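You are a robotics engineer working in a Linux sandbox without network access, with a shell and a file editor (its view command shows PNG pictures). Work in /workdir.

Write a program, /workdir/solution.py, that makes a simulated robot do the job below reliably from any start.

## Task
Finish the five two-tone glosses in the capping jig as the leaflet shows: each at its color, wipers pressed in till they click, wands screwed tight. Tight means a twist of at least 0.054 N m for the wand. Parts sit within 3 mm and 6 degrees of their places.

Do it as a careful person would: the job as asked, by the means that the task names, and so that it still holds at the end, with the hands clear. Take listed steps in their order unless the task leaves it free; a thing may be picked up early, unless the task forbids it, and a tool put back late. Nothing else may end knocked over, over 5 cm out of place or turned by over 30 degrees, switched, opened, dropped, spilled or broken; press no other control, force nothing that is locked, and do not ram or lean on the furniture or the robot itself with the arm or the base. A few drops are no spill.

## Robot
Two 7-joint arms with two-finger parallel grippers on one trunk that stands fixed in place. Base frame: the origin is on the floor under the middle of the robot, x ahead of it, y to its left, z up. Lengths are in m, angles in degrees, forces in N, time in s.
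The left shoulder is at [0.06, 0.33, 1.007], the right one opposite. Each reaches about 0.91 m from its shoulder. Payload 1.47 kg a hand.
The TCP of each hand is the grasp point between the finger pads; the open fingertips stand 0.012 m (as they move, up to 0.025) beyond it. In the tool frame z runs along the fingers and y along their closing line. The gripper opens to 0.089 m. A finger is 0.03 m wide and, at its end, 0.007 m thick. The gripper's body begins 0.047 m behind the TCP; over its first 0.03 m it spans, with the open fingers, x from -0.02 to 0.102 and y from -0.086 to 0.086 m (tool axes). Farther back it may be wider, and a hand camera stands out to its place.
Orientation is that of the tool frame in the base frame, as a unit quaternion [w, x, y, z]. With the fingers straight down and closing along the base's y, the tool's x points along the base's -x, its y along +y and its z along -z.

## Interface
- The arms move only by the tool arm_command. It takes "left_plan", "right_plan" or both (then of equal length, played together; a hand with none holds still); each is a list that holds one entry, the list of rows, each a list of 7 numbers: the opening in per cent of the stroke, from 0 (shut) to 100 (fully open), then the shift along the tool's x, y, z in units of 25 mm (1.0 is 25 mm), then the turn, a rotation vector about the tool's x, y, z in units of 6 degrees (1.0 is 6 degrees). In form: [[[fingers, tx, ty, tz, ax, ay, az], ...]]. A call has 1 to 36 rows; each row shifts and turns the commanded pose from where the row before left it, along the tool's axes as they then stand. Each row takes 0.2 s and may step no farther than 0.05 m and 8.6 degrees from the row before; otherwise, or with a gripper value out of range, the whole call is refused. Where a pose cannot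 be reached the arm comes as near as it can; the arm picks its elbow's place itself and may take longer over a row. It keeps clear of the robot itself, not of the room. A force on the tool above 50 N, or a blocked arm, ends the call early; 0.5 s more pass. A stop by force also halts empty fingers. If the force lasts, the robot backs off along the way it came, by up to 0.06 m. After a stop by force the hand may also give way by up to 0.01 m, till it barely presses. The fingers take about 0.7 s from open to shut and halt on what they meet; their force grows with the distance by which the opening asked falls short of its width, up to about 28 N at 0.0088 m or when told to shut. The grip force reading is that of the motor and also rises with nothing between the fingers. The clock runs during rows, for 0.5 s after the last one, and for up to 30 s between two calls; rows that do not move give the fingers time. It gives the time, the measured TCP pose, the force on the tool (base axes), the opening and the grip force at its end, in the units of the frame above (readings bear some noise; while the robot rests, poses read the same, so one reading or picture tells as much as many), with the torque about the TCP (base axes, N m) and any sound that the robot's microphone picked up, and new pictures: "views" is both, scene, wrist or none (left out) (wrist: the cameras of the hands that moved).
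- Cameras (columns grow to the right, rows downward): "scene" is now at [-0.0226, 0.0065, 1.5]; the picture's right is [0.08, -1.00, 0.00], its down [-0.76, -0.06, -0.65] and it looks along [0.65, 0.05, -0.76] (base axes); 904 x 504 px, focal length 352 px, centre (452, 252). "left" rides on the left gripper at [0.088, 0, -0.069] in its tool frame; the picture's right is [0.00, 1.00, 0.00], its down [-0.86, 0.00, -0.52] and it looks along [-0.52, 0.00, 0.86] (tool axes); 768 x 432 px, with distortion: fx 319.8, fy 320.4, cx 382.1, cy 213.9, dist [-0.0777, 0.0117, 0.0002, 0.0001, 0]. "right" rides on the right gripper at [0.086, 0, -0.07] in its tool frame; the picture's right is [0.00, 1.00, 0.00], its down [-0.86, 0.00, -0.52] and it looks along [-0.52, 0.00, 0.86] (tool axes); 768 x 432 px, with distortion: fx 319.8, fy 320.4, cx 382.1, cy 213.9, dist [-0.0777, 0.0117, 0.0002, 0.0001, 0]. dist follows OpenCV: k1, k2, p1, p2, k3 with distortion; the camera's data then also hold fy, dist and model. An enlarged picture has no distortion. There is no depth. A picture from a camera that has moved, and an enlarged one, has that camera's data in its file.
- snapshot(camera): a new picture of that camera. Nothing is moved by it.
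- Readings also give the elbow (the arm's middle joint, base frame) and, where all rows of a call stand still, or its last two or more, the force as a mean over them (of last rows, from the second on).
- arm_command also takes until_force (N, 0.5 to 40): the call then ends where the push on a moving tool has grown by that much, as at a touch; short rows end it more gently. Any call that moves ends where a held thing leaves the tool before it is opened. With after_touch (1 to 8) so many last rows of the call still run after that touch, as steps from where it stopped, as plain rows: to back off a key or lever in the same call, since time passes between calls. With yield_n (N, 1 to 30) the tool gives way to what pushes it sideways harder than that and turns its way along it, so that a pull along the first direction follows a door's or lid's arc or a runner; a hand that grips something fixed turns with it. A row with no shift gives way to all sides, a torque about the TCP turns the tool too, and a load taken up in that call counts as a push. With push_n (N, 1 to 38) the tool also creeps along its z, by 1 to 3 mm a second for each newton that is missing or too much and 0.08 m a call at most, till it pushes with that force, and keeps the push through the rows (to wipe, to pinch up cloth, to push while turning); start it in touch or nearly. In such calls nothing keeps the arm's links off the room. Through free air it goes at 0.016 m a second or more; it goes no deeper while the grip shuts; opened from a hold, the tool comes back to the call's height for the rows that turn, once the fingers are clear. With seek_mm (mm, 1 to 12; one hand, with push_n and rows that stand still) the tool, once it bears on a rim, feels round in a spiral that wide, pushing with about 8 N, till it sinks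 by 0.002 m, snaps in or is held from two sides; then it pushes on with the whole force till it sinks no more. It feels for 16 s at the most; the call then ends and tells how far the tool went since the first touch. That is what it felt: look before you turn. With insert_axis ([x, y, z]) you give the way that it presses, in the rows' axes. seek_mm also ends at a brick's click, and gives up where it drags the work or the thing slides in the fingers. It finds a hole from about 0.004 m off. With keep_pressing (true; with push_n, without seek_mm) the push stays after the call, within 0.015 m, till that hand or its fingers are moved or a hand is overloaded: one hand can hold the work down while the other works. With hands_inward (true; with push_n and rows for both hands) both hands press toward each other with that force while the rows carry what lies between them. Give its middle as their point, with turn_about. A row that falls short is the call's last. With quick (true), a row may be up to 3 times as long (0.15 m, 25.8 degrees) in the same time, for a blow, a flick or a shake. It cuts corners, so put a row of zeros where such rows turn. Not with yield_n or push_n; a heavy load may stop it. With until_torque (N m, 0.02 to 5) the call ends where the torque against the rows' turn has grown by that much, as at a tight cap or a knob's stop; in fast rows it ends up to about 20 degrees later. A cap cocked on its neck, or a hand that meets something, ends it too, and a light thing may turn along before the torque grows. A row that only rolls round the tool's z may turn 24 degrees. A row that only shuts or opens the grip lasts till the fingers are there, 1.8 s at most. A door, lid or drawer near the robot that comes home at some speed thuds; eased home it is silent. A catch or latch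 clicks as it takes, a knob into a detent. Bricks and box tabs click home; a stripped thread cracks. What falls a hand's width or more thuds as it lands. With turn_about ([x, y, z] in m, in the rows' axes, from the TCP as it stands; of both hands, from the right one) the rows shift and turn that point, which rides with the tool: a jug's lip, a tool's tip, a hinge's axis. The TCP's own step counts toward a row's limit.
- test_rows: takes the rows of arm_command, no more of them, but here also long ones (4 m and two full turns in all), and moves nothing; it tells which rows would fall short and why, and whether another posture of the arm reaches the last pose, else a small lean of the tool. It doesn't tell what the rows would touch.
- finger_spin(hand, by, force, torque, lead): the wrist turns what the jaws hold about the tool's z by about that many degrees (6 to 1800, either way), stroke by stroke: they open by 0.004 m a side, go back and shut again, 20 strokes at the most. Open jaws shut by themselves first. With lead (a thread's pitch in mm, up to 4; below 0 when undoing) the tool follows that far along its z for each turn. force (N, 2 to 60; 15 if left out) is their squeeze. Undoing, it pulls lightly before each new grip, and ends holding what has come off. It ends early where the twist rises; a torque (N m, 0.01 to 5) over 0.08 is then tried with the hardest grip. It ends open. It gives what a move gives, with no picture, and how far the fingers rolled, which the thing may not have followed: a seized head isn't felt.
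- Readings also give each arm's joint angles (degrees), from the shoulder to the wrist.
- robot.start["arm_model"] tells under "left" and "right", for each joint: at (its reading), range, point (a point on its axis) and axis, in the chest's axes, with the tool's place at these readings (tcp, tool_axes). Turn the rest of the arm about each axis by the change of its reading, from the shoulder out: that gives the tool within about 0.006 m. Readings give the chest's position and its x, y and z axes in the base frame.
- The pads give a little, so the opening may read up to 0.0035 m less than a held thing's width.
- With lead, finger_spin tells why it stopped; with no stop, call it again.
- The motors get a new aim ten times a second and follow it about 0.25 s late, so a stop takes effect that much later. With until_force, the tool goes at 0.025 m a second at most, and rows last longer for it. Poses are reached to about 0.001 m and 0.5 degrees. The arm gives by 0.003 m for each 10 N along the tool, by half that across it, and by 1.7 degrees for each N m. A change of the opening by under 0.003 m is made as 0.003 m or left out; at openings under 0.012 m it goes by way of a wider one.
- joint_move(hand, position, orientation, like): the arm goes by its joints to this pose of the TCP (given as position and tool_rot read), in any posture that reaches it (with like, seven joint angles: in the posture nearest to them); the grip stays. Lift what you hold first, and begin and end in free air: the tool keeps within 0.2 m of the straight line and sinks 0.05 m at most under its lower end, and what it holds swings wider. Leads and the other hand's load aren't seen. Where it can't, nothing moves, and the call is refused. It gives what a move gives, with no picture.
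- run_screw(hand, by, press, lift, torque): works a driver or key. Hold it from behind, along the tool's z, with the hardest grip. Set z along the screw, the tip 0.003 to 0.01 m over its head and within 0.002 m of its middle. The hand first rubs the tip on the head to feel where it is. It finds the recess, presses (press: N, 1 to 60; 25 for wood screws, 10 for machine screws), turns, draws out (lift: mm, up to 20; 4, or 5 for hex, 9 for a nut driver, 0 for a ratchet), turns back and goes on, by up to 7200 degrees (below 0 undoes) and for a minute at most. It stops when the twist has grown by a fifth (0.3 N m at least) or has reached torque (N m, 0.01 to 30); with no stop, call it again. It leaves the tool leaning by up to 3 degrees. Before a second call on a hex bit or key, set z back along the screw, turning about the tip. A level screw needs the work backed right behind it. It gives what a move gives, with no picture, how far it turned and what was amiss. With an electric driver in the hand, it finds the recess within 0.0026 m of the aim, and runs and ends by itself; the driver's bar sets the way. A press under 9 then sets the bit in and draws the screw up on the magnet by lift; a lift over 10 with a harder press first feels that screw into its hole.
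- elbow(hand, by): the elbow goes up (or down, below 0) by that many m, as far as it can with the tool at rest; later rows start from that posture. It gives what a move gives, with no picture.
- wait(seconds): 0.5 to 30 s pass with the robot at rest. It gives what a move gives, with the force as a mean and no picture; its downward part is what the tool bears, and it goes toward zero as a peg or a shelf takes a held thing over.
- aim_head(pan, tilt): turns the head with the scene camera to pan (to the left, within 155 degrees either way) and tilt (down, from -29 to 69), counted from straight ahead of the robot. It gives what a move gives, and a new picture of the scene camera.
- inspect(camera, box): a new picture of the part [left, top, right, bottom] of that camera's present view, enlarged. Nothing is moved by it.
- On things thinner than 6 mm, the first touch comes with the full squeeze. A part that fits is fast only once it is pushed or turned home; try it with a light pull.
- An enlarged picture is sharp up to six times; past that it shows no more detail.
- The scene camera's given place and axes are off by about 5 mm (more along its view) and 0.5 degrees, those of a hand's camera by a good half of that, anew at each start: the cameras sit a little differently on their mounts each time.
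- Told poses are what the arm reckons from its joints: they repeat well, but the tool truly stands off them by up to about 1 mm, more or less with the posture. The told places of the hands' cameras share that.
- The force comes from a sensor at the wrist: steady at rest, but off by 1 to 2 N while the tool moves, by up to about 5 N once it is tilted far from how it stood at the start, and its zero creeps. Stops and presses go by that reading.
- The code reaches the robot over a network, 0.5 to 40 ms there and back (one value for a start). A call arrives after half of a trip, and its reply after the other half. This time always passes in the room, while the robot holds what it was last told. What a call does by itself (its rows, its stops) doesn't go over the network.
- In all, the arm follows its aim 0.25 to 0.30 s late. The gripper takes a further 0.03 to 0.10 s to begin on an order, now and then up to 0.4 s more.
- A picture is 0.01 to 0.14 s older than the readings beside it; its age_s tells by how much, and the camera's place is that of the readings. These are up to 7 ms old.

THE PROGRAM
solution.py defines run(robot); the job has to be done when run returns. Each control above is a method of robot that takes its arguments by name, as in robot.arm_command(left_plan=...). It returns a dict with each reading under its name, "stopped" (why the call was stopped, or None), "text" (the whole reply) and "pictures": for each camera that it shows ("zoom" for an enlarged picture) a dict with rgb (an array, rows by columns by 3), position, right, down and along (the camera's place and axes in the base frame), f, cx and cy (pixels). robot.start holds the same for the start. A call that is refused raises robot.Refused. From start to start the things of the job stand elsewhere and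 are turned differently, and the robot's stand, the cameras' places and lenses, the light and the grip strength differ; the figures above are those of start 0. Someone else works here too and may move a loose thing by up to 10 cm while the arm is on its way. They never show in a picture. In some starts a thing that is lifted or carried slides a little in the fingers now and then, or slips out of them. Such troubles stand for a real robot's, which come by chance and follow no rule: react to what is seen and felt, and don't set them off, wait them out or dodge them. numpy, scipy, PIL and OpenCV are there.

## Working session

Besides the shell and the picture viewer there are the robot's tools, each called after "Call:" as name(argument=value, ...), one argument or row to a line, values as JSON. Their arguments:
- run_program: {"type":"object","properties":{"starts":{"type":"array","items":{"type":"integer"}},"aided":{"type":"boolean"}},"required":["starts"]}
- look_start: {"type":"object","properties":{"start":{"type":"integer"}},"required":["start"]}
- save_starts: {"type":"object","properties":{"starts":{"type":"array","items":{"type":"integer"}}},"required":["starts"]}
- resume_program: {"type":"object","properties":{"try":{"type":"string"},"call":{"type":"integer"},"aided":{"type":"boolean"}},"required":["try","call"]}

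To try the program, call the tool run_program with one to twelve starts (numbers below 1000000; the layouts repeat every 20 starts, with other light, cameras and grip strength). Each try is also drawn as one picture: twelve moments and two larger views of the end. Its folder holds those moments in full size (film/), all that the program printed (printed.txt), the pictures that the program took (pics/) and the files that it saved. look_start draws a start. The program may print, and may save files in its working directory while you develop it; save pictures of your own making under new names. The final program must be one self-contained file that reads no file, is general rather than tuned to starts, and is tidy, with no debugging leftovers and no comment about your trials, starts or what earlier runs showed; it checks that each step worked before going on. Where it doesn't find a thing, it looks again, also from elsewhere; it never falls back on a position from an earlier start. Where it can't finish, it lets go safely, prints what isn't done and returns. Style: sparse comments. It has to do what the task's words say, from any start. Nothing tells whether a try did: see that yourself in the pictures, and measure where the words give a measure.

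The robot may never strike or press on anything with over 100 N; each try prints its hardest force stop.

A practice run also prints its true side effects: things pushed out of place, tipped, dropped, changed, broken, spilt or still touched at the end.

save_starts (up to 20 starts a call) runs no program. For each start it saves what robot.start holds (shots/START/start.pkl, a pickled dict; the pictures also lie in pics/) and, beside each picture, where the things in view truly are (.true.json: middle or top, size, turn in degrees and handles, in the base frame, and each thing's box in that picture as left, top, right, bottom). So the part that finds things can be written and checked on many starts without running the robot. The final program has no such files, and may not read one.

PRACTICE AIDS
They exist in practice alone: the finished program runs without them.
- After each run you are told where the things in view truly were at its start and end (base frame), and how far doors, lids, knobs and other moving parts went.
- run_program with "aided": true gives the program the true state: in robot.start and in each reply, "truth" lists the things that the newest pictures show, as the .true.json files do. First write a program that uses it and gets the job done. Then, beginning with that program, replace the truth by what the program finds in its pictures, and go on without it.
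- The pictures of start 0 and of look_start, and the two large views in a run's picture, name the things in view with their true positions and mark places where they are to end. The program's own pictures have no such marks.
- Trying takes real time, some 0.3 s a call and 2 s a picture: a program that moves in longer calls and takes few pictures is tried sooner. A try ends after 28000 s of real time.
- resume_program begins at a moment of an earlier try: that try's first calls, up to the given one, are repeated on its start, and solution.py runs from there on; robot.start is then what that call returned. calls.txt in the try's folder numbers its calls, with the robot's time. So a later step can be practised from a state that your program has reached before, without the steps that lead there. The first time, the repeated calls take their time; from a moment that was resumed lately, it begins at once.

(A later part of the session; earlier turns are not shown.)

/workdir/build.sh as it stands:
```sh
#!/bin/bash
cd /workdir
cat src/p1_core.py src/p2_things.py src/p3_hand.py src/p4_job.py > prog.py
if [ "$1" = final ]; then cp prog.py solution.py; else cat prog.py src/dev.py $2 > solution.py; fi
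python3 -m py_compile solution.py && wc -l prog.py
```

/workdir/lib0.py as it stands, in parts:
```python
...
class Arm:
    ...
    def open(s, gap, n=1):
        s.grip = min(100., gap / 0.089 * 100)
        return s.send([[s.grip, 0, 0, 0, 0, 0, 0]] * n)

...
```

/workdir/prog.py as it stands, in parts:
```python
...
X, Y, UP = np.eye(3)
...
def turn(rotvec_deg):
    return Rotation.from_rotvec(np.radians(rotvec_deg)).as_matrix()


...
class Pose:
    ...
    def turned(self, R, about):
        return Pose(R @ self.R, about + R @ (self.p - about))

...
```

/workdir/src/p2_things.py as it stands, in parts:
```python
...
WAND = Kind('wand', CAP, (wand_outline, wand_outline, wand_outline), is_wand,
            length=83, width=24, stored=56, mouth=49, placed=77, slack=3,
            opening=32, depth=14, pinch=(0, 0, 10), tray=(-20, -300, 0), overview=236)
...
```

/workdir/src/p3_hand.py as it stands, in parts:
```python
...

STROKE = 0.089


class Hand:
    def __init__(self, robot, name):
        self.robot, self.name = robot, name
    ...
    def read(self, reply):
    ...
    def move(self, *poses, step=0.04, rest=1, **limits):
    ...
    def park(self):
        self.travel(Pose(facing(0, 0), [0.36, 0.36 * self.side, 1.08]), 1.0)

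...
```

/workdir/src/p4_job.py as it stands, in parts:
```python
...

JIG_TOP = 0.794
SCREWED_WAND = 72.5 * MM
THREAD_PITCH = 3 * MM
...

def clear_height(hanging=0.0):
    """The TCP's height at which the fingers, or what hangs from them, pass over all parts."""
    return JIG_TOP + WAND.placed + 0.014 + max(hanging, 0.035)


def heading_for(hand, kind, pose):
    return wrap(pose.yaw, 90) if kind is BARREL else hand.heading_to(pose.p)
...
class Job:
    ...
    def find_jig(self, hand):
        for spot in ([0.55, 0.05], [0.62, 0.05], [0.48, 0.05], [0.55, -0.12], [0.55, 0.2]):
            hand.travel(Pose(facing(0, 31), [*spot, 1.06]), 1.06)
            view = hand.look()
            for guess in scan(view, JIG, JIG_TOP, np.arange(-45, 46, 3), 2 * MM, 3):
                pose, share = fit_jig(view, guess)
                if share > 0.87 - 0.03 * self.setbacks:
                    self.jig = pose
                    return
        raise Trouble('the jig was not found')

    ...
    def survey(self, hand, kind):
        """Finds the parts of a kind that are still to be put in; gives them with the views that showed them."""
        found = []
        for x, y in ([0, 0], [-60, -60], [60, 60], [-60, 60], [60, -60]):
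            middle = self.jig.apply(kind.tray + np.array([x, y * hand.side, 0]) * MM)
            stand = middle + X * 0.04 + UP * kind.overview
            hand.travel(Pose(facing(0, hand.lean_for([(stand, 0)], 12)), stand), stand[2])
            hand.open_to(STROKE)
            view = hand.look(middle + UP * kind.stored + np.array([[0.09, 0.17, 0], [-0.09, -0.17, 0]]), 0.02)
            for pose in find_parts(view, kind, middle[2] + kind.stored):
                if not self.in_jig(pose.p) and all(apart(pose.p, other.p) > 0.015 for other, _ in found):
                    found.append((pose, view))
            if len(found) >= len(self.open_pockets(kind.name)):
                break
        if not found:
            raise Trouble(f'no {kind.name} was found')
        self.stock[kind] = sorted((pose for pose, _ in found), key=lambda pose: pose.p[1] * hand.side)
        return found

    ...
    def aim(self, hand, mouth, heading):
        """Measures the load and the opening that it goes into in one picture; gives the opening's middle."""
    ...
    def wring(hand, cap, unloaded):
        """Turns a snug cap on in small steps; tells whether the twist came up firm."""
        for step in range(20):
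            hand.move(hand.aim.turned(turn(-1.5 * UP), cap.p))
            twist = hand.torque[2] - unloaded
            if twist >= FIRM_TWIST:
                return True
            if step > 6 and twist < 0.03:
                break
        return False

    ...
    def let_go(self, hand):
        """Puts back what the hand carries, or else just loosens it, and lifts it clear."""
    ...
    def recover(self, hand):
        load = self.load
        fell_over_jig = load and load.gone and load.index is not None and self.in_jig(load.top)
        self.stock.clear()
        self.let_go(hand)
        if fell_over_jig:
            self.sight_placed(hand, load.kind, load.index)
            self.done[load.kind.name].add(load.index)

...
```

```bash
cd /workdir && grep -B3 "HELD wand was=\[ 5.8" runs/016*/log.txt | cut -c1-260; grep -h "out of reach" runs/016*/log.txt | grep -v "survey/travel" | cut -c1-330 | head; echo; for r in runs/016*; do grep -h "NEW" $r/log.txt | grep -E "tray|leaflet|lid" | tr '\n' ' ' | tr -s ' '; echo; done; cat tw.py
```

```text
runs/016_start44/log.txt-       NEW wand [0.66, 0.139, 0.897] yaw=-67.0 tilt=2
runs/016_start44/log.txt- 245 inspect insert/aim {'camera': 'right', 'box': [220, 188, 523, 359]}
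runs/016_start44/log.txt-       fit insert/aim/fit_held wand_outline p=[660.4 138.2 940.3] yaw=37.9 tilt=2.3 share=0.84 moved=[0. 0. 0.] err=[ 0.4 -0.8  1.3] dyaw=14.9 truetilt=2
runs/016_start44/log.txt:       HELD wand was=[ 5.8  0.  -3.3] change=[-0.7  0.  -3.1] turn=[0.  2.5 0. ] share=0.84

 NEW filled tube tray [0.607, 0.389, 0.766] yaw=-87.0 tilt=0 NEW wand tray [0.557, -0.207, 0.787] yaw=-101.0 tilt=0 
 NEW wand tray [0.549, -0.255, 0.787] yaw=-82.0 tilt=0 
 NEW wand tray [0.656, -0.216, 0.787] yaw=-95.0 tilt=0 
 NEW wand tray [0.631, -0.2, 0.787] yaw=-82.0 tilt=0 
 NEW filled tube tray [0.518, 0.242, 0.766] yaw=-102.0 tilt=0 
 NEW filled tube tray [0.632, 0.279, 0.766] yaw=-91.0 tilt=0 NEW wand tray [0.618, -0.292, 0.787] yaw=-92.0 tilt=0 
 NEW filled tube tray [0.513, 0.231, 0.766] yaw=-91.0 tilt=0 
 NEW filled tube tray [0.52, 0.296, 0.766] yaw=-84.0 tilt=0 
 NEW filled tube tray [0.705, 0.286, 0.766] yaw=-86.0 tilt=0 NEW wand tray [0.645, -0.276, 0.787] yaw=-91.0 tilt=0 
 NEW wand tray [0.638, -0.232, 0.787] yaw=-91.0 tilt=0 
 NEW filled tube tray [0.483, 0.343, 0.766] yaw=-91.0 tilt=0 NEW wand tray [0.514, -0.245, 0.787] yaw=-107.0 tilt=0 
 NEW filled tube tray [0.693, 0.346, 0.766] yaw=-87.0 tilt=0 NEW wand tray [0.687, -0.259, 0.787] yaw=-87.0 tilt=0 
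import re,glob,sys
for f in sorted(glob.glob(f'runs/{sys.argv[1]}*/log.txt')):
    print('==',f)
    out=[]
    for l in open(f):
        if 'tighten' not in l: continue
        if 'inspect' in l:
            if out: print(' '.join(out))
            out=[]
        m=re.search(r'h=([-0-9.]+).*gap=([0-9.]+).*F=(\[.*?\]) Tz=([-0-9.]+)',l)
        if not m: continue
        t=str(round(float(m[4])*100))
        if 'until_torque' in l: out.append('|'+('S' if 'stopped' in l else '')+m[1][:-2]+':'+t)
        elif re.search(r'/move n=2 ',l) and 'home_in' not in l and float(m[2])<26: out.append(t)
        elif 'open_to' in l and float(m[2])>26: out.append(f'({t})')
    print(' '.join(out))
```

```bash
cd /workdir && grep -ho "HEARD.*" runs/01[456]*/log.txt | sort | uniq -c; sed -i "s/if 'tighten' not in l: continue/if 'tighten' not in l and 'wring' not in l: continue/" tw.py; python3 tw.py 016 | cut -c1-230
```

```text
    120 HEARD snap 
== runs/016_start30/log.txt
|-40:0 (-1) |-40:0 (1) |-39:2 (-1) |S-4:-5 (-1) 0 0 7 6 6 9 9 9 8 10 10 28 (0) (2)
|-96:3 (1) |-96:2 (1) |-96:3 (1) |S-54:-1 (2) 1 4 6 6 6 7 6 8 9 10 10 10 11 11 12 15 (1)
|-92:4 (2) |-92:3 (2) |-92:2 (1) |S-57:-5 (1) 2 2 9 10 9 10 12 11 10 11 24 (1)
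|-87:4 (2) |-87:3 (2) |-88:2 (3) |S-50:-3 (3) 3 7 9 9 9 9 10 12 11 10 11 12 38 (2)
|-83:3 (1) |-83:3 (2) |-83:4 (2) |S-47:-4 (2) 1 2 7 9 11 12 10 11 11 12 11 25 (1)
== runs/016_start31/log.txt
|-43:0 (0) |-44:1 (0) |-43:1 (0) |S-11:0 (0) 0 1 8 8 9 9 9 9 9 10 38 (0) (-1)
|-100:-2 (-1) |-100:-1 (-2) |-100:0 (-1) |S-68:-8 (-1) -1 -1 6 7 8 8 7 7 17 (-2)
|-96:-1 (-1) |-96:1 (-1) |-96:-2 (-1) |S-62:-8 (-2) -1 -1 6 7 8 7 6 7 8 30 (-1)
|-92:0 (-2) |-92:-1 (-1) |-92:-2 (-2) |S-60:-5 (-2) -2 -1 7 6 6 7 8 6 7 30 (-1)
|-88:-1 (-2) |-88:-1 (-2) |-88:-2 (-2) |S-52:-3 (-2) -2 -2 4 5 5 4 7 8 7 6 7 6 10 (-2)
== runs/016_start32/log.txt

== runs/016_start34/log.txt

== runs/016_start35/log.txt
|-51:1 (0) |-51:1 (0) |-51:1 (0) |S-20:-8 (0) 7 9 9 10 9 10 11 25 (0)
|-46:-1 (0) |-46:1 (0) |-46:2 (0) |S-8:0 (0) 1 5 6 6 7 7 8 9 9 9 10 10 9 33 (0)
|-41:2 (1) |-41:1 (1) |-41:1 (-1) |S-6:-7 (0) 0 -1 6 8 8 8 8 10 9 9 9 31 (0)
|-37:1 (0) |-37:2 (-1) |-37:1 (0) |S-3:-5 (0) 0 -1 7 8 7 7 8 9 9 8 9 21 (0) (2)
|-98:2 (1) |-98:2 (1) |-98:2 (1) |S-60:-3 (0) 2 1 6 7 6 8 9 9 9 9 11 10 11 11 24 (1)
== runs/016_start36/log.txt
|-49:0 (1) |-49:2 (0) |-49:2 (0) |S-16:-7 (0) 0 7 8 8 10 10 10 9 9 31 (0)
|-45:2 (0) |-45:2 (0) |-45:0 (0) |S-11:-7 (1) 0 1 7 9 9 10 11 10 10 9 30 (0)
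|-16:1 (1) |-16:2 (1) |-16:1 (1) |-16:1 (1) |-16:1 (1) |S-2:1 (1) 1 6 7 8 8 9 9 10 11 8 10 17 (0) (1)
|-94:2 (2) |-94:2 (1) |-94:3 (1) |S-57:-4 (1) 1 2 7 8 8 9 8 9 11 11 11 12 10 13 (1)
|-90:2 (1) |-90:1 (2) |-90:2 (2) |S-57:1 (1) 1 1 8 10 10 10 10 11 10 10 20 (1)
== runs/016_start37/log.txt
|-50:0 (-2) |-50:0 (-2) |-50:-1 (-2) |S-17:-4 (-2) -2 -2 5 5 7 8 7 7 8 8 8 23 (-3)
|-45:-1 (-2) |-45:-2 (-2) |-45:-2 (-3) |S-11:-2 (-2) -2 4 4 5 6 7 6 6 7 7 7 14 (-3)
|-41:-2 (-2) |-41:-2 (-2) |-41:-1 (-2) |S-9:-8 (-2) -2 -2 3 6 6 7 6 8 8 8 16 (-2)
|-37:0 (-2) |-37:-1 (-1) |-37:0 (-1) |S-5:-1 (-1) -1 5 7 7 8 9 8 8 7 24 (-1) (2)
|-98:3 (2) |-98:4 (2) |-98:3 (2) |S-60:-1 (2) 2 2 8 10 9 11 11 12 12 12 12 12 29 (2)
== runs/016_start38/log.txt
|-46:3 (3) |-46:1 (1) |-46:3 (1) |S-9:-5 (2) 2 2 7 9 9 10 9 10 11 11 10 23 (2)
|-41:3 (1) |-41:3 (2) |-41:2 (1) |S-6:-4 (2) 2 1 9 8 10 12 10 11 11 12 21 (1)
|-37:2 (0) |-37:3 (1) |-37:3 (1) |S-1:-3 (2) 2 1 7 8 8 8 9 10 11 12 10 12 34 (2) (1)
|-98:1 (1) |-98:2 (1) |-98:0 (1) |S-61:-4 (2) 2 1 6 8 9 9 8 10 11 11 11 10 24 (2)
|-94:2 (1) |-94:2 (2) |-93:2 (2) |S-62:-5 (2) 1 2 9 11 12 10 10 11 11 24 (2)
== runs/016_start39/log.txt

== runs/016_start44/log.txt
|-45:2 (1) |-45:1 (2) |-45:3 (0) |S-6:-4 (1) 1 0 7 5 7 8 9 9 10 11 11 10 10 27 (1) (-1)
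|-73:0 (0) |-73:2 (0) |-73:0 (0) |-73:1 (0) |-73:-2 (0) |S-55:1 (0) -1 5 5 6 7 6 7 9 7 8 9 9 22 (-1)
|-94:0 (-1) |-94:0 (-1) |-94:0 (-1) |S-60:-7 (-1) -1 -1 5 7 7 7 8 8 8 9 20 (-1)
|-90:0 (-1) |-90:0 (-1) |-90:0 (-1) |S-56:-8 (-1) -1 -1 7 7 7 7 8 8 8 8 16 (-1)
|-86:-1 (-1) |-86:-3 (-1) |-86:0 (-1) |S-50:-7 (-1) -2 2 5 6 7 7 8 9 8 7 8 21 (-1)
== runs/016_start48/log.txt
|-41:2 (1) |-41:0 (0) |-41:0 (1) |S-7:-1 (0) 0 0 8 8 8 9 11 10 10 9 19 (1) (0)
|-102:1 (1) |-103:2 (1) |-102:2 (0) |S-66:-6 (0) 1 1 7 8 8 9 8 10 10 10 11 11 20 (1)
|-98:2 (1) |-98:2 (1) |-99:3 (1) |S-64:-3 (2) 3 2 8 9 11 11 10 12 12 12 21 (2)
|-94:3 (3) |-94:2 (2) |-94:3 (2) |S-59:0 (2) 2 2 10 9 10 11 12 10 11 11 12 34 (2)
|-89:2 (1) |-89:2 (2) |-89:1 (2) |S-54:-3 (2) 2 2 8 9 10 10 11 11 12 12 12 11 46 (2)
== runs/016_start53/log.txt
```

```bash
cd /workdir && python3 - <<'E'
def rep(a,b,n=1):
    global s
    assert s.count(a)==n,(a,s.count(a)); s=s.replace(a,b)
p='src/p4_job.py'; s=open(p).read()
ch='''def clear_height(hanging=0.0):
    """The TCP's height at which the fingers, or what hangs from them, pass over all parts."""
    return JIG_TOP + WAND.placed + 0.014 + max(hanging, 0.035)


'''
rep(ch,''); rep("JIG_TOP = 0.794\n","")
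rep("12)), stand), stand[2])","12)), stand), clear_height())")
rep("[*spot, 1.06]), 1.06)","[*spot, 1.06]), clear_height())")
rep("""        for step in range(20):
            hand.move(hand.aim.turned(turn(-1.5 * UP), cap.p))""","""        for step in range(30):
            hand.move(hand.aim.turned(turn(-UP), cap.p))""")
rep("if step > 6 and","if step > 9 and")
rep("""        self.let_go(hand)
        if fell_over_jig:""","""        self.let_go(hand)
        hand.park()
        if fell_over_jig:""")
open(p,'w').write(s)
p='src/p3_hand.py'; s=open(p).read()
rep("STROKE = 0.089\n\n\n","STROKE = 0.089\nJIG_TOP = 0.794\n\n\n"+ch)
rep("0.36 * self.side, 1.08]), 1.0)","0.36 * self.side, 1.08]), clear_height())")
open(p,'w').write(s)
E
./build.sh dev; python3 fake.py
```

```text
1041 prog.py
undefined set()
unused {'__matmul__', 'run', '__init__'} set()
unknown attrs {'__dict__'}
```

Call:
run_program(
  starts=[52,54,59,73,46,40,41,42,43,45,47,49],
)

```text
start 52: the program ran to its end; ended at 776 s after 503 calls; force stops 0; side effects: none; picture: runs/017_start52/film.png
truly, at the start (base frame, m): glitter gloss barrel middle [0.658, 0.394, 0.799], turned -89.0 degrees; glitter gloss barrel middle [0.672, 0.303, 0.799], turned -85.0 degrees; glitter gloss barrel middle [0.643, 0.484, 0.799], turned -81.0 degrees; glitter gloss barrel middle [0.641, 0.344, 0.799], turned -77.0 degrees; glitter gloss barrel middle [0.627, 0.435, 0.799], turned -73.0 degrees; wiper middle [0.619, -0.121, 0.772], turned -95.0 degrees; wand middle [0.698, -0.128, 0.809], turned -95.0 degrees; wiper middle [0.615, -0.167, 0.772], turned -95.0 degrees; wand middle [0.695, -0.173, 0.809], turned -95.0 degrees; wiper middle [0.611, -0.213, 0.772], turned -95.0 degrees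; wand middle [0.691, -0.219, 0.809], turned -95.0 degrees; wiper middle [0.607, -0.259, 0.772], turned -95.0 degrees; wand middle [0.687, -0.265, 0.809], turned -95.0 degrees; wiper middle [0.604, -0.305, 0.772], turned -95.0 degrees; wand middle [0.683, -0.311, 0.809], turned -95.0 degrees; capping leaflet middle [0.637, 0.759, 0.893], turned -90.0 degrees
truly, at the end (base frame, m): glitter gloss barrel middle [0.725, 0.2, 0.805], turned -90.0 degrees; glitter gloss barrel middle [0.725, 0.15, 0.805], turned -90.0 degrees; glitter gloss barrel middle [0.725, 0.1, 0.805], turned -90.0 degrees; glitter gloss barrel middle [0.725, 0.05, 0.805], turned -90.0 degrees; glitter gloss barrel middle [0.725, 0.0, 0.805], turned -90.0 degrees; wiper middle [0.725, 0.15, 0.835], turned -72.0 degrees; wand middle [0.699, -0.128, 0.809], turned -95.0 degrees; wiper middle [0.725, 0.1, 0.835], turned -75.0 degrees; wand middle [0.695, -0.174, 0.809], turned -95.0 degrees; wiper middle [0.725, 0.05, 0.835], turned -78.0 degrees; wand middle [0.691, -0.22, 0.809], turned -95.0 degrees; wiper middle [0.725, 0.2, 0.835], turned -71.0 degrees; wand middle [0.687, -0.266, 0.809], turned -95.0 degrees; wiper middle [0.725, 0.0, 0.835], turned -76.0 degrees; wand middle [0.684, -0.311, 0.809], turned -95.0 degrees; filled tube tray middle [0.646, 0.392, 0.766], turned -81.0 degrees
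Setback: a wiper would not go in
Setback: a wiper would not go in
Setback: a wiper would not go in
Setback: a place is out of reach of the right arm
Setback: a place is out of reach of the right arm
Setback: a place is out of reach of the right arm
Setback: a place is out of reach of the right arm
Setback: a place is out of reach of the right arm
Setback: a place is out of reach of the right arm
Setback: a place is out of reach of the right arm
Not done at pocket 1 from the right: wand put in
Not done at pocket 2 from the right: wand put in
Not done at pocket 3 from the right: wand put in
Not done at pocket 4 from the right: wand put in
Not done at pocket 5 from the right: wand put in
Not done at pocket 1 from the right: wand screwed tight
Not done at pocket 2 from the right: wand screwed tight
Not done at pocket 3 from the right: wand screwed tight
Not done at pocket 4 from the right: wand screwed tight
Not done at pocket 5 from the right: wand screwed tight
real 1519 cpu 54

start 54: the program ran to its end; ended at 868 s after 524 calls; force stops 0; side effects: none; picture: runs/017_start54/film.png
truly, at the start (base frame, m): glitter gloss barrel middle [0.631, 0.391, 0.799], turned -85.0 degrees; glitter gloss barrel middle [0.652, 0.302, 0.799], turned -81.0 degrees; glitter gloss barrel middle [0.61, 0.481, 0.799], turned -77.0 degrees; glitter gloss barrel middle [0.618, 0.341, 0.799], turned -73.0 degrees; glitter gloss barrel middle [0.597, 0.43, 0.799], turned -69.0 degrees; wiper middle [0.574, -0.115, 0.772], turned -82.0 degrees; wand middle [0.653, -0.104, 0.809], turned -82.0 degrees; wiper middle [0.58, -0.16, 0.772], turned -82.0 degrees; wand middle [0.659, -0.15, 0.809], turned -82.0 degrees; wiper middle [0.586, -0.206, 0.772], turned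 -82.0 degrees; wand middle [0.665, -0.195, 0.809], turned -82.0 degrees; wiper middle [0.592, -0.251, 0.772], turned -82.0 degrees; wand middle [0.672, -0.241, 0.809], turned -82.0 degrees; wiper middle [0.598, -0.297, 0.772], turned -82.0 degrees; wand middle [0.678, -0.286, 0.809], turned -82.0 degrees; filled tube tray middle [0.619, 0.388, 0.766], turned -77.0 degrees
truly, at the end (base frame, m): glitter gloss barrel middle [0.675, 0.2, 0.805], turned -92.0 degrees; glitter gloss barrel middle [0.675, 0.15, 0.805], turned -92.0 degrees; glitter gloss barrel middle [0.675, 0.1, 0.805], turned -92.0 degrees; glitter gloss barrel middle [0.675, 0.05, 0.805], turned -92.0 degrees; glitter gloss barrel middle [0.675, 0.0, 0.805], turned -91.0 degrees; wiper middle [0.675, 0.2, 0.835], turned -71.0 degrees; wand middle [0.675, 0.2, 0.825], turned 116.0 degrees; wiper middle [0.675, 0.15, 0.835], turned -73.0 degrees; wand middle [0.675, 0.15, 0.825], turned 117.0 degrees; wiper middle [0.675, 0.1, 0.835], turned -67.0 degrees; wand middle [0.675, 0.1, 0.825], turned 118.0 degrees; wiper middle [0.675, 0.05, 0.835], turned -64.0 degrees; wand middle [0.675, 0.05, 0.825], turned 119.0 degrees; wiper middle [0.675, 0.0, 0.835], turned -55.0 degrees; wand middle [0.675, 0.0, 0.825], turned 121.0 degrees; filled tube tray middle [0.619, 0.388, 0.766], turned -77.0 degrees
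real 1703 cpu 24

start 59: the program ran to its end; ended at 1070 s after 709 calls; force stops 0; side effects: none; picture: runs/017_start59/film.png
truly, at the start (base frame, m): glitter gloss barrel middle [0.717, 0.287, 0.799], turned -94.0 degrees; glitter gloss barrel middle [0.723, 0.195, 0.799], turned -90.0 degrees; glitter gloss barrel middle [0.711, 0.378, 0.799], turned -86.0 degrees; glitter gloss barrel middle [0.696, 0.239, 0.799], turned -82.0 degrees; glitter gloss barrel middle [0.69, 0.331, 0.799], turned -78.0 degrees; wiper middle [0.601, -0.183, 0.772], turned -91.0 degrees; wand middle [0.681, -0.184, 0.809], turned -91.0 degrees; wiper middle [0.6, -0.229, 0.772], turned -91.0 degrees; wand middle [0.68, -0.23, 0.809], turned -91.0 degrees; wiper middle [0.6, -0.275, 0.772], turned -91.0 degrees; wand middle [0.68, -0.276, 0.809], turned -91.0 degrees; wiper middle [0.599, -0.321, 0.772], turned -91.0 degrees; wand middle [0.679, -0.322, 0.809], turned -91.0 degrees; wiper middle [0.598, -0.367, 0.772], turned -91.0 degrees; wand middle [0.678, -0.368, 0.809], turned -91.0 degrees; capping jig middle [0.725, 0.0, 0.777], turned -90.0 degrees
truly, at the end (base frame, m): glitter gloss barrel middle [0.725, 0.1, 0.805], turned -92.0 degrees; glitter gloss barrel middle [0.725, 0.05, 0.805], turned -92.0 degrees; glitter gloss barrel middle [0.725, 0.0, 0.805], turned -92.0 degrees; glitter gloss barrel middle [0.725, -0.05, 0.805], turned -92.0 degrees; glitter gloss barrel middle [0.725, -0.1, 0.805], turned -92.0 degrees; wiper middle [0.725, 0.1, 0.835], turned -80.0 degrees; wand middle [0.725, 0.1, 0.825], turned 108.0 degrees; wiper middle [0.725, 0.05, 0.835], turned -80.0 degrees; wand middle [0.725, 0.05, 0.825], turned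 107.0 degrees; wiper middle [0.725, 0.0, 0.835], turned -78.0 degrees; wand middle [0.725, 0.0, 0.825], turned 108.0 degrees; wiper middle [0.725, -0.05, 0.835], turned -68.0 degrees; wand middle [0.725, -0.05, 0.825], turned 98.0 degrees; wiper middle [0.725, -0.1, 0.835], turned -77.0 degrees; wand middle [0.725, -0.1, 0.825], turned 110.0 degrees; wand tray middle [0.644, -0.276, 0.787], turned -91.0 degrees
real 2094 cpu 24

start 73: the program ran to its end; ended at 951 s after 613 calls; force stops 0; side effects: none; picture: runs/017_start73/film.png
truly, at the start (base frame, m): glitter gloss barrel middle [0.705, 0.347, 0.799], turned -95.0 degrees; glitter gloss barrel middle [0.71, 0.255, 0.799], turned -91.0 degrees; glitter gloss barrel middle [0.699, 0.439, 0.799], turned -87.0 degrees; glitter gloss barrel middle [0.683, 0.3, 0.799], turned -83.0 degrees; glitter gloss barrel middle [0.678, 0.391, 0.799], turned -79.0 degrees; wiper middle [0.638, -0.169, 0.772], turned -87.0 degrees; wand middle [0.717, -0.165, 0.809], turned -87.0 degrees; wiper middle [0.64, -0.215, 0.772], turned -87.0 degrees; wand middle [0.72, -0.211, 0.809], turned -87.0 degrees; wiper middle [0.642, -0.261, 0.772], turned -87.0 degrees; wand middle [0.722, -0.257, 0.809], turned -87.0 degrees; wiper middle [0.644, -0.307, 0.772], turned -87.0 degrees; wand middle [0.724, -0.303, 0.809], turned -87.0 degrees; wiper middle [0.646, -0.353, 0.772], turned -87.0 degrees; wand middle [0.726, -0.349, 0.809], turned -87.0 degrees; capping leaflet middle [0.664, 0.71, 0.893], turned -89.0 degrees
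truly, at the end (base frame, m): glitter gloss barrel middle [0.725, 0.15, 0.805], turned -92.0 degrees; glitter gloss barrel middle [0.725, 0.1, 0.805], turned -92.0 degrees; glitter gloss barrel middle [0.725, 0.05, 0.805], turned -91.0 degrees; glitter gloss barrel middle [0.725, 0.0, 0.805], turned -91.0 degrees; glitter gloss barrel middle [0.725, -0.05, 0.805], turned -91.0 degrees; wiper middle [0.725, 0.15, 0.835], turned -68.0 degrees; wand middle [0.725, 0.15, 0.825], turned 112.0 degrees; wiper middle [0.725, 0.1, 0.835], turned -82.0 degrees; wand middle [0.725, 0.1, 0.825], turned 113.0 degrees; wiper middle [0.725, 0.05, 0.835], turned -70.0 degrees; wand middle [0.725, 0.05, 0.825], turned 114.0 degrees; wiper middle [0.725, 0.0, 0.835], turned -65.0 degrees; wand middle [0.725, 0.0, 0.825], turned 115.0 degrees; wiper middle [0.725, -0.05, 0.835], turned -59.0 degrees; wand middle [0.725, -0.05, 0.825], turned 118.0 degrees
real 1888 cpu 25

start 46: the program ran to its end; ended at 869 s after 523 calls; force stops 0; side effects: none; picture: runs/017_start46/film.png
truly, at the start (base frame, m): glitter gloss barrel middle [0.548, 0.441, 0.799], turned -108.0 degrees; glitter gloss barrel middle [0.532, 0.35, 0.799], turned -104.0 degrees; glitter gloss barrel middle [0.564, 0.532, 0.799], turned -100.0 degrees; glitter gloss barrel middle [0.516, 0.4, 0.799], turned -96.0 degrees; glitter gloss barrel middle [0.532, 0.49, 0.799], turned -92.0 degrees; wiper middle [0.531, -0.068, 0.772], turned -90.0 degrees; wand middle [0.611, -0.069, 0.809], turned -90.0 degrees; wiper middle [0.531, -0.114, 0.772], turned -90.0 degrees; wand middle [0.611, -0.115, 0.809], turned -90.0 degrees; wiper middle [0.531, -0.16, 0.772], turned -90.0 degrees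; wand middle [0.611, -0.161, 0.809], turned -90.0 degrees; wiper middle [0.53, -0.206, 0.772], turned -90.0 degrees; wand middle [0.61, -0.207, 0.809], turned -90.0 degrees; wiper middle [0.53, -0.252, 0.772], turned -90.0 degrees; wand middle [0.61, -0.253, 0.809], turned -90.0 degrees; filled tube tray middle [0.536, 0.443, 0.766], turned -100.0 degrees
truly, at the end (base frame, m): glitter gloss barrel middle [0.625, 0.25, 0.805], turned -92.0 degrees; glitter gloss barrel middle [0.625, 0.2, 0.805], turned -92.0 degrees; glitter gloss barrel middle [0.625, 0.15, 0.805], turned -92.0 degrees; glitter gloss barrel middle [0.625, 0.1, 0.805], turned -92.0 degrees; glitter gloss barrel middle [0.625, 0.05, 0.805], turned -92.0 degrees; wiper middle [0.625, 0.25, 0.835], turned -72.0 degrees; wand middle [0.625, 0.25, 0.825], turned 111.0 degrees; wiper middle [0.625, 0.2, 0.835], turned -65.0 degrees; wand middle [0.625, 0.2, 0.825], turned 109.0 degrees; wiper middle [0.625, 0.15, 0.835], turned -69.0 degrees; wand middle [0.625, 0.15, 0.825], turned 111.0 degrees; wiper middle [0.625, 0.1, 0.835], turned -70.0 degrees; wand middle [0.625, 0.1, 0.825], turned 113.0 degrees; wiper middle [0.625, 0.05, 0.835], turned -75.0 degrees; wand middle [0.625, 0.05, 0.825], turned 113.0 degrees; filled tube tray middle [0.536, 0.443, 0.766], turned -100.0 degrees
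real 1709 cpu 24

start 40: the program ran to its end; ended at 856 s after 518 calls; force stops 0; side effects: none; picture: runs/017_start40/film.png
truly, at the start (base frame, m): glitter gloss barrel middle [0.586, 0.333, 0.799], turned -95.0 degrees; glitter gloss barrel middle [0.59, 0.241, 0.799], turned -91.0 degrees; glitter gloss barrel middle [0.582, 0.425, 0.799], turned -87.0 degrees; glitter gloss barrel middle [0.564, 0.286, 0.799], turned -83.0 degrees; glitter gloss barrel middle [0.56, 0.378, 0.799], turned -79.0 degrees; wiper middle [0.538, -0.166, 0.772], turned -93.0 degrees; wand middle [0.618, -0.17, 0.809], turned -93.0 degrees; wiper middle [0.536, -0.212, 0.772], turned -93.0 degrees; wand middle [0.616, -0.216, 0.809], turned -93.0 degrees; wiper middle [0.533, -0.258, 0.772], turned -93.0 degrees; wand middle [0.613, -0.262, 0.809], turned -93.0 degrees; wiper middle [0.531, -0.304, 0.772], turned -93.0 degrees; wand middle [0.61, -0.308, 0.809], turned -93.0 degrees; wiper middle [0.528, -0.35, 0.772], turned -93.0 degrees; wand middle [0.608, -0.354, 0.809], turned -93.0 degrees; capping jig middle [0.625, 0.05, 0.777], turned -90.0 degrees
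truly, at the end (base frame, m): glitter gloss barrel middle [0.625, 0.15, 0.805], turned -92.0 degrees; glitter gloss barrel middle [0.625, 0.1, 0.805], turned -92.0 degrees; glitter gloss barrel middle [0.625, 0.05, 0.805], turned -92.0 degrees; glitter gloss barrel middle [0.625, 0.0, 0.805], turned -92.0 degrees; glitter gloss barrel middle [0.625, -0.05, 0.805], turned -92.0 degrees; wiper middle [0.625, 0.15, 0.835], turned -69.0 degrees; wand middle [0.625, 0.15, 0.825], turned 109.0 degrees; wiper middle [0.625, 0.1, 0.835], turned -73.0 degrees; wand middle [0.625, 0.1, 0.825], turned 111.0 degrees; wiper middle [0.625, 0.05, 0.835], turned -81.0 degrees; wand middle [0.625, 0.05, 0.825], turned 112.0 degrees; wiper middle [0.625, 0.0, 0.835], turned -73.0 degrees; wand middle [0.625, 0.0, 0.825], turned 113.0 degrees; wiper middle [0.625, -0.05, 0.835], turned -66.0 degrees; wand middle [0.625, -0.05, 0.825], turned 113.0 degrees; filled tube tray middle [0.574, 0.332, 0.766], turned -87.0 degrees
real 1769 cpu 23

start 41: the program ran to its end; ended at 855 s after 523 calls; force stops 0; side effects: none; picture: runs/017_start41/film.png
truly, at the start (base frame, m): glitter gloss barrel middle [0.616, 0.397, 0.799], turned -95.0 degrees; glitter gloss barrel middle [0.622, 0.305, 0.799], turned -91.0 degrees; glitter gloss barrel middle [0.611, 0.489, 0.799], turned -87.0 degrees; glitter gloss barrel middle [0.595, 0.35, 0.799], turned -83.0 degrees; glitter gloss barrel middle [0.59, 0.442, 0.799], turned -79.0 degrees; wiper middle [0.504, -0.133, 0.772], turned -82.0 degrees; wand middle [0.583, -0.121, 0.809], turned -82.0 degrees; wiper middle [0.511, -0.179, 0.772], turned -82.0 degrees; wand middle [0.59, -0.167, 0.809], turned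 -82.0 degrees; wiper middle [0.518, -0.224, 0.772], turned -82.0 degrees; wand middle [0.597, -0.212, 0.809], turned -82.0 degrees; wiper middle [0.524, -0.27, 0.772], turned -82.0 degrees; wand middle [0.603, -0.258, 0.809], turned -82.0 degrees; wiper middle [0.531, -0.315, 0.772], turned -82.0 degrees; wand middle [0.61, -0.304, 0.809], turned -82.0 degrees; wand tray middle [0.562, -0.218, 0.787], turned -82.0 degrees
truly, at the end (base frame, m): glitter gloss barrel middle [0.625, 0.2, 0.805], turned -92.0 degrees; glitter gloss barrel middle [0.625, 0.15, 0.805], turned -92.0 degrees; glitter gloss barrel middle [0.625, 0.1, 0.805], turned -92.0 degrees; glitter gloss barrel middle [0.625, 0.05, 0.805], turned -92.0 degrees; glitter gloss barrel middle [0.625, 0.0, 0.805], turned -91.0 degrees; wiper middle [0.625, 0.2, 0.835], turned -67.0 degrees; wand middle [0.625, 0.2, 0.825], turned 119.0 degrees; wiper middle [0.625, 0.15, 0.835], turned -70.0 degrees; wand middle [0.625, 0.15, 0.825], turned 119.0 degrees; wiper middle [0.625, 0.1, 0.835], turned -64.0 degrees; wand middle [0.625, 0.1, 0.825], turned 121.0 degrees; wiper middle [0.625, 0.05, 0.835], turned -57.0 degrees; wand middle [0.625, 0.05, 0.825], turned 123.0 degrees; wiper middle [0.625, 0.0, 0.835], turned -49.0 degrees; wand middle [0.625, 0.0, 0.825], turned 125.0 degrees; filled tube tray middle [0.604, 0.397, 0.766], turned -87.0 degrees
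real 1688 cpu 24

start 42: the program ran to its end; ended at 869 s after 529 calls; force stops 0; side effects: none; picture: runs/017_start42/film.png
truly, at the start (base frame, m): glitter gloss barrel middle [0.492, 0.241, 0.799], turned -97.0 degrees; glitter gloss barrel middle [0.494, 0.149, 0.799], turned -93.0 degrees; glitter gloss barrel middle [0.489, 0.332, 0.799], turned -89.0 degrees; glitter gloss barrel middle [0.469, 0.194, 0.799], turned -85.0 degrees; glitter gloss barrel middle [0.467, 0.286, 0.799], turned -81.0 degrees; wiper middle [0.479, -0.277, 0.772], turned -97.0 degrees; wand middle [0.558, -0.287, 0.809], turned -97.0 degrees; wiper middle [0.473, -0.323, 0.772], turned -97.0 degrees; wand middle [0.553, -0.332, 0.809], turned -97.0 degrees; wiper middle [0.468, -0.369, 0.772], turned -97.0 degrees; wand middle [0.547, -0.378, 0.809], turned -97.0 degrees; wiper middle [0.462, -0.414, 0.772], turned -97.0 degrees; wand middle [0.542, -0.424, 0.809], turned -97.0 degrees; wiper middle [0.457, -0.46, 0.772], turned -97.0 degrees; wand middle [0.536, -0.469, 0.809], turned -97.0 degrees; filled tube tray middle [0.48, 0.24, 0.766], turned -89.0 degrees
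truly, at the end (base frame, m): glitter gloss barrel middle [0.575, 0.05, 0.805], turned -92.0 degrees; glitter gloss barrel middle [0.575, 0.0, 0.805], turned -91.0 degrees; glitter gloss barrel middle [0.575, -0.05, 0.805], turned -92.0 degrees; glitter gloss barrel middle [0.575, -0.1, 0.805], turned -92.0 degrees; glitter gloss barrel middle [0.575, -0.15, 0.805], turned -92.0 degrees; wiper middle [0.575, 0.05, 0.835], turned -75.0 degrees; wand middle [0.575, 0.05, 0.825], turned 113.0 degrees; wiper middle [0.575, 0.0, 0.835], turned -75.0 degrees; wand middle [0.575, 0.0, 0.825], turned 114.0 degrees; wiper middle [0.575, -0.05, 0.835], turned -86.0 degrees; wand middle [0.575, -0.05, 0.825], turned 104.0 degrees; wiper middle [0.575, -0.1, 0.835], turned -57.0 degrees; wand middle [0.575, -0.1, 0.825], turned 126.0 degrees; wiper middle [0.575, -0.15, 0.835], turned -53.0 degrees; wand middle [0.575, -0.15, 0.825], turned 117.0 degrees; wand tray middle [0.513, -0.374, 0.787], turned -97.0 degrees
real 1733 cpu 23

start 43: the program ran to its end; ended at 850 s after 515 calls; force stops 0; side effects: none; picture: runs/017_start43/film.png
truly, at the start (base frame, m): glitter gloss barrel middle [0.621, 0.291, 0.799], turned -101.0 degrees; glitter gloss barrel middle [0.616, 0.199, 0.799], turned -97.0 degrees; glitter gloss barrel middle [0.626, 0.383, 0.799], turned -93.0 degrees; glitter gloss barrel middle [0.595, 0.246, 0.799], turned -89.0 degrees; glitter gloss barrel middle [0.6, 0.338, 0.799], turned -85.0 degrees; wiper middle [0.576, -0.199, 0.772], turned -86.0 degrees; wand middle [0.656, -0.193, 0.809], turned -86.0 degrees; wiper middle [0.58, -0.245, 0.772], turned -86.0 degrees; wand middle [0.659, -0.239, 0.809], turned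 -86.0 degrees; wiper middle [0.583, -0.291, 0.772], turned -86.0 degrees; wand middle [0.663, -0.284, 0.809], turned -86.0 degrees; wiper middle [0.587, -0.336, 0.772], turned -86.0 degrees; wand middle [0.666, -0.33, 0.809], turned -86.0 degrees; wiper middle [0.59, -0.382, 0.772], turned -86.0 degrees; wand middle [0.67, -0.376, 0.809], turned -86.0 degrees; wand tray middle [0.628, -0.287, 0.787], turned -86.0 degrees
truly, at the end (base frame, m): glitter gloss barrel middle [0.675, 0.1, 0.805], turned -92.0 degrees; glitter gloss barrel middle [0.675, 0.05, 0.805], turned -92.0 degrees; glitter gloss barrel middle [0.675, 0.0, 0.805], turned -91.0 degrees; glitter gloss barrel middle [0.675, -0.05, 0.805], turned -92.0 degrees; glitter gloss barrel middle [0.675, -0.1, 0.805], turned -91.0 degrees; wiper middle [0.675, 0.1, 0.835], turned -77.0 degrees; wand middle [0.675, 0.1, 0.825], turned 114.0 degrees; wiper middle [0.675, 0.05, 0.835], turned -71.0 degrees; wand middle [0.675, 0.05, 0.825], turned 115.0 degrees; wiper middle [0.675, 0.0, 0.835], turned -63.0 degrees; wand middle [0.675, 0.0, 0.825], turned 117.0 degrees; wiper middle [0.675, -0.05, 0.835], turned -56.0 degrees; wand middle [0.675, -0.05, 0.825], turned 117.0 degrees; wiper middle [0.675, -0.1, 0.835], turned -52.0 degrees; wand middle [0.675, -0.1, 0.825], turned 118.0 degrees; filled tube tray middle [0.609, 0.292, 0.766], turned -93.0 degrees
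real 1667 cpu 22

start 45: the program ran to its end; ended at 863 s after 526 calls; force stops 0; side effects: none; picture: runs/017_start45/film.png
truly, at the start (base frame, m): glitter gloss barrel middle [0.54, 0.235, 0.799], turned -108.0 degrees; glitter gloss barrel middle [0.523, 0.145, 0.799], turned -104.0 degrees; glitter gloss barrel middle [0.557, 0.326, 0.799], turned -100.0 degrees; glitter gloss barrel middle [0.508, 0.194, 0.799], turned -96.0 degrees; glitter gloss barrel middle [0.525, 0.285, 0.799], turned -92.0 degrees; wiper middle [0.48, -0.273, 0.772], turned -96.0 degrees; wand middle [0.56, -0.282, 0.809], turned -96.0 degrees; wiper middle [0.475, -0.319, 0.772], turned -96.0 degrees; wand middle [0.555, -0.328, 0.809], turned -96.0 degrees; wiper middle [0.47, -0.365, 0.772], turned -96.0 degrees; wand middle [0.55, -0.373, 0.809], turned -96.0 degrees; wiper middle [0.465, -0.411, 0.772], turned -96.0 degrees; wand middle [0.545, -0.419, 0.809], turned -96.0 degrees; wiper middle [0.461, -0.456, 0.772], turned -96.0 degrees; wand middle [0.54, -0.465, 0.809], turned -96.0 degrees; capping jig middle [0.575, -0.05, 0.777], turned -90.0 degrees
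truly, at the end (base frame, m): glitter gloss barrel middle [0.575, 0.05, 0.805], turned -92.0 degrees; glitter gloss barrel middle [0.575, 0.0, 0.805], turned -92.0 degrees; glitter gloss barrel middle [0.575, -0.05, 0.805], turned -91.0 degrees; glitter gloss barrel middle [0.575, -0.1, 0.805], turned -92.0 degrees; glitter gloss barrel middle [0.575, -0.15, 0.805], turned -92.0 degrees; wiper middle [0.575, 0.05, 0.835], turned -75.0 degrees; wand middle [0.575, 0.05, 0.825], turned 113.0 degrees; wiper middle [0.575, 0.0, 0.835], turned -77.0 degrees; wand middle [0.575, 0.0, 0.825], turned 115.0 degrees; wiper middle [0.575, -0.05, 0.835], turned -64.0 degrees; wand middle [0.575, -0.05, 0.825], turned 109.0 degrees; wiper middle [0.575, -0.1, 0.835], turned -56.0 degrees; wand middle [0.575, -0.1, 0.825], turned 116.0 degrees; wiper middle [0.575, -0.15, 0.835], turned -52.0 degrees; wand middle [0.575, -0.15, 0.825], turned 117.0 degrees; wand tray middle [0.515, -0.37, 0.787], turned -96.0 degrees
real 1730 cpu 23

start 47: the program ran to its end; ended at 864 s after 537 calls; force stops 0; side effects: none; picture: runs/017_start47/film.png
truly, at the start (base frame, m): glitter gloss barrel middle [0.502, 0.25, 0.799], turned -94.0 degrees; glitter gloss barrel middle [0.508, 0.158, 0.799], turned -90.0 degrees; glitter gloss barrel middle [0.497, 0.341, 0.799], turned -86.0 degrees; glitter gloss barrel middle [0.481, 0.202, 0.799], turned -82.0 degrees; glitter gloss barrel middle [0.476, 0.294, 0.799], turned -78.0 degrees; wiper middle [0.396, -0.278, 0.772], turned -80.0 degrees; wand middle [0.475, -0.265, 0.809], turned -80.0 degrees; wiper middle [0.404, -0.324, 0.772], turned -80.0 degrees; wand middle [0.482, -0.31, 0.809], turned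 -80.0 degrees; wiper middle [0.411, -0.369, 0.772], turned -80.0 degrees; wand middle [0.49, -0.356, 0.809], turned -80.0 degrees; wiper middle [0.419, -0.414, 0.772], turned -80.0 degrees; wand middle [0.498, -0.401, 0.809], turned -80.0 degrees; wiper middle [0.426, -0.46, 0.772], turned -80.0 degrees; wand middle [0.505, -0.447, 0.809], turned -80.0 degrees; wand tray middle [0.455, -0.362, 0.787], turned -80.0 degrees
truly, at the end (base frame, m): glitter gloss barrel middle [0.525, 0.05, 0.805], turned -92.0 degrees; glitter gloss barrel middle [0.525, 0.0, 0.805], turned -92.0 degrees; glitter gloss barrel middle [0.525, -0.05, 0.805], turned -92.0 degrees; glitter gloss barrel middle [0.525, -0.1, 0.805], turned -92.0 degrees; glitter gloss barrel middle [0.525, -0.15, 0.805], turned -92.0 degrees; wiper middle [0.525, 0.05, 0.835], turned -53.0 degrees; wand middle [0.525, 0.05, 0.825], turned 128.0 degrees; wiper middle [0.525, 0.0, 0.835], turned -42.0 degrees; wand middle [0.525, 0.0, 0.825], turned 131.0 degrees; wiper middle [0.525, -0.05, 0.835], turned -42.0 degrees; wand middle [0.525, -0.05, 0.825], turned 132.0 degrees; wiper middle [0.525, -0.1, 0.835], turned -49.0 degrees; wand middle [0.525, -0.1, 0.825], turned 133.0 degrees; wiper middle [0.525, -0.15, 0.835], turned -46.0 degrees; wand middle [0.525, -0.15, 0.825], turned 133.0 degrees; wand tray middle [0.455, -0.361, 0.787], turned -81.0 degrees
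real 1812 cpu 23

start 49: the program ran to its end; ended at 863 s after 520 calls; force stops 0; side effects: none; picture: runs/017_start49/film.png
truly, at the start (base frame, m): glitter gloss barrel middle [0.591, 0.398, 0.799], turned -102.0 degrees; glitter gloss barrel middle [0.585, 0.307, 0.799], turned -98.0 degrees; glitter gloss barrel middle [0.598, 0.49, 0.799], turned -94.0 degrees; glitter gloss barrel middle [0.564, 0.354, 0.799], turned -90.0 degrees; glitter gloss barrel middle [0.57, 0.446, 0.799], turned -86.0 degrees; wiper middle [0.52, -0.12, 0.772], turned -80.0 degrees; wand middle [0.598, -0.106, 0.809], turned -80.0 degrees; wiper middle [0.527, -0.165, 0.772], turned -80.0 degrees; wand middle [0.606, -0.151, 0.809], turned -80.0 degrees; wiper middle [0.535, -0.21, 0.772], turned -80.0 degrees; wand middle [0.614, -0.197, 0.809], turned -80.0 degrees; wiper middle [0.543, -0.256, 0.772], turned -80.0 degrees; wand middle [0.622, -0.242, 0.809], turned -80.0 degrees; wiper middle [0.551, -0.301, 0.772], turned -80.0 degrees; wand middle [0.63, -0.287, 0.809], turned -80.0 degrees; wand tray middle [0.58, -0.203, 0.787], turned -80.0 degrees
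truly, at the end (base frame, m): glitter gloss barrel middle [0.625, 0.2, 0.805], turned -92.0 degrees; glitter gloss barrel middle [0.625, 0.15, 0.805], turned -92.0 degrees; glitter gloss barrel middle [0.625, 0.1, 0.805], turned -92.0 degrees; glitter gloss barrel middle [0.625, 0.05, 0.805], turned -92.0 degrees; glitter gloss barrel middle [0.625, 0.0, 0.805], turned -92.0 degrees; wiper middle [0.625, 0.2, 0.835], turned -66.0 degrees; wand middle [0.625, 0.2, 0.825], turned 118.0 degrees; wiper middle [0.625, 0.15, 0.835], turned -67.0 degrees; wand middle [0.625, 0.15, 0.825], turned 120.0 degrees; wiper middle [0.625, 0.1, 0.835], turned -62.0 degrees; wand middle [0.625, 0.1, 0.825], turned 121.0 degrees; wiper middle [0.625, 0.05, 0.835], turned -56.0 degrees; wand middle [0.625, 0.05, 0.825], turned 123.0 degrees; wiper middle [0.625, 0.0, 0.835], turned -52.0 degrees; wand middle [0.625, 0.0, 0.825], turned 124.0 degrees; filled tube tray middle [0.579, 0.399, 0.766], turned -94.0 degrees
real 1786 cpu 24
```

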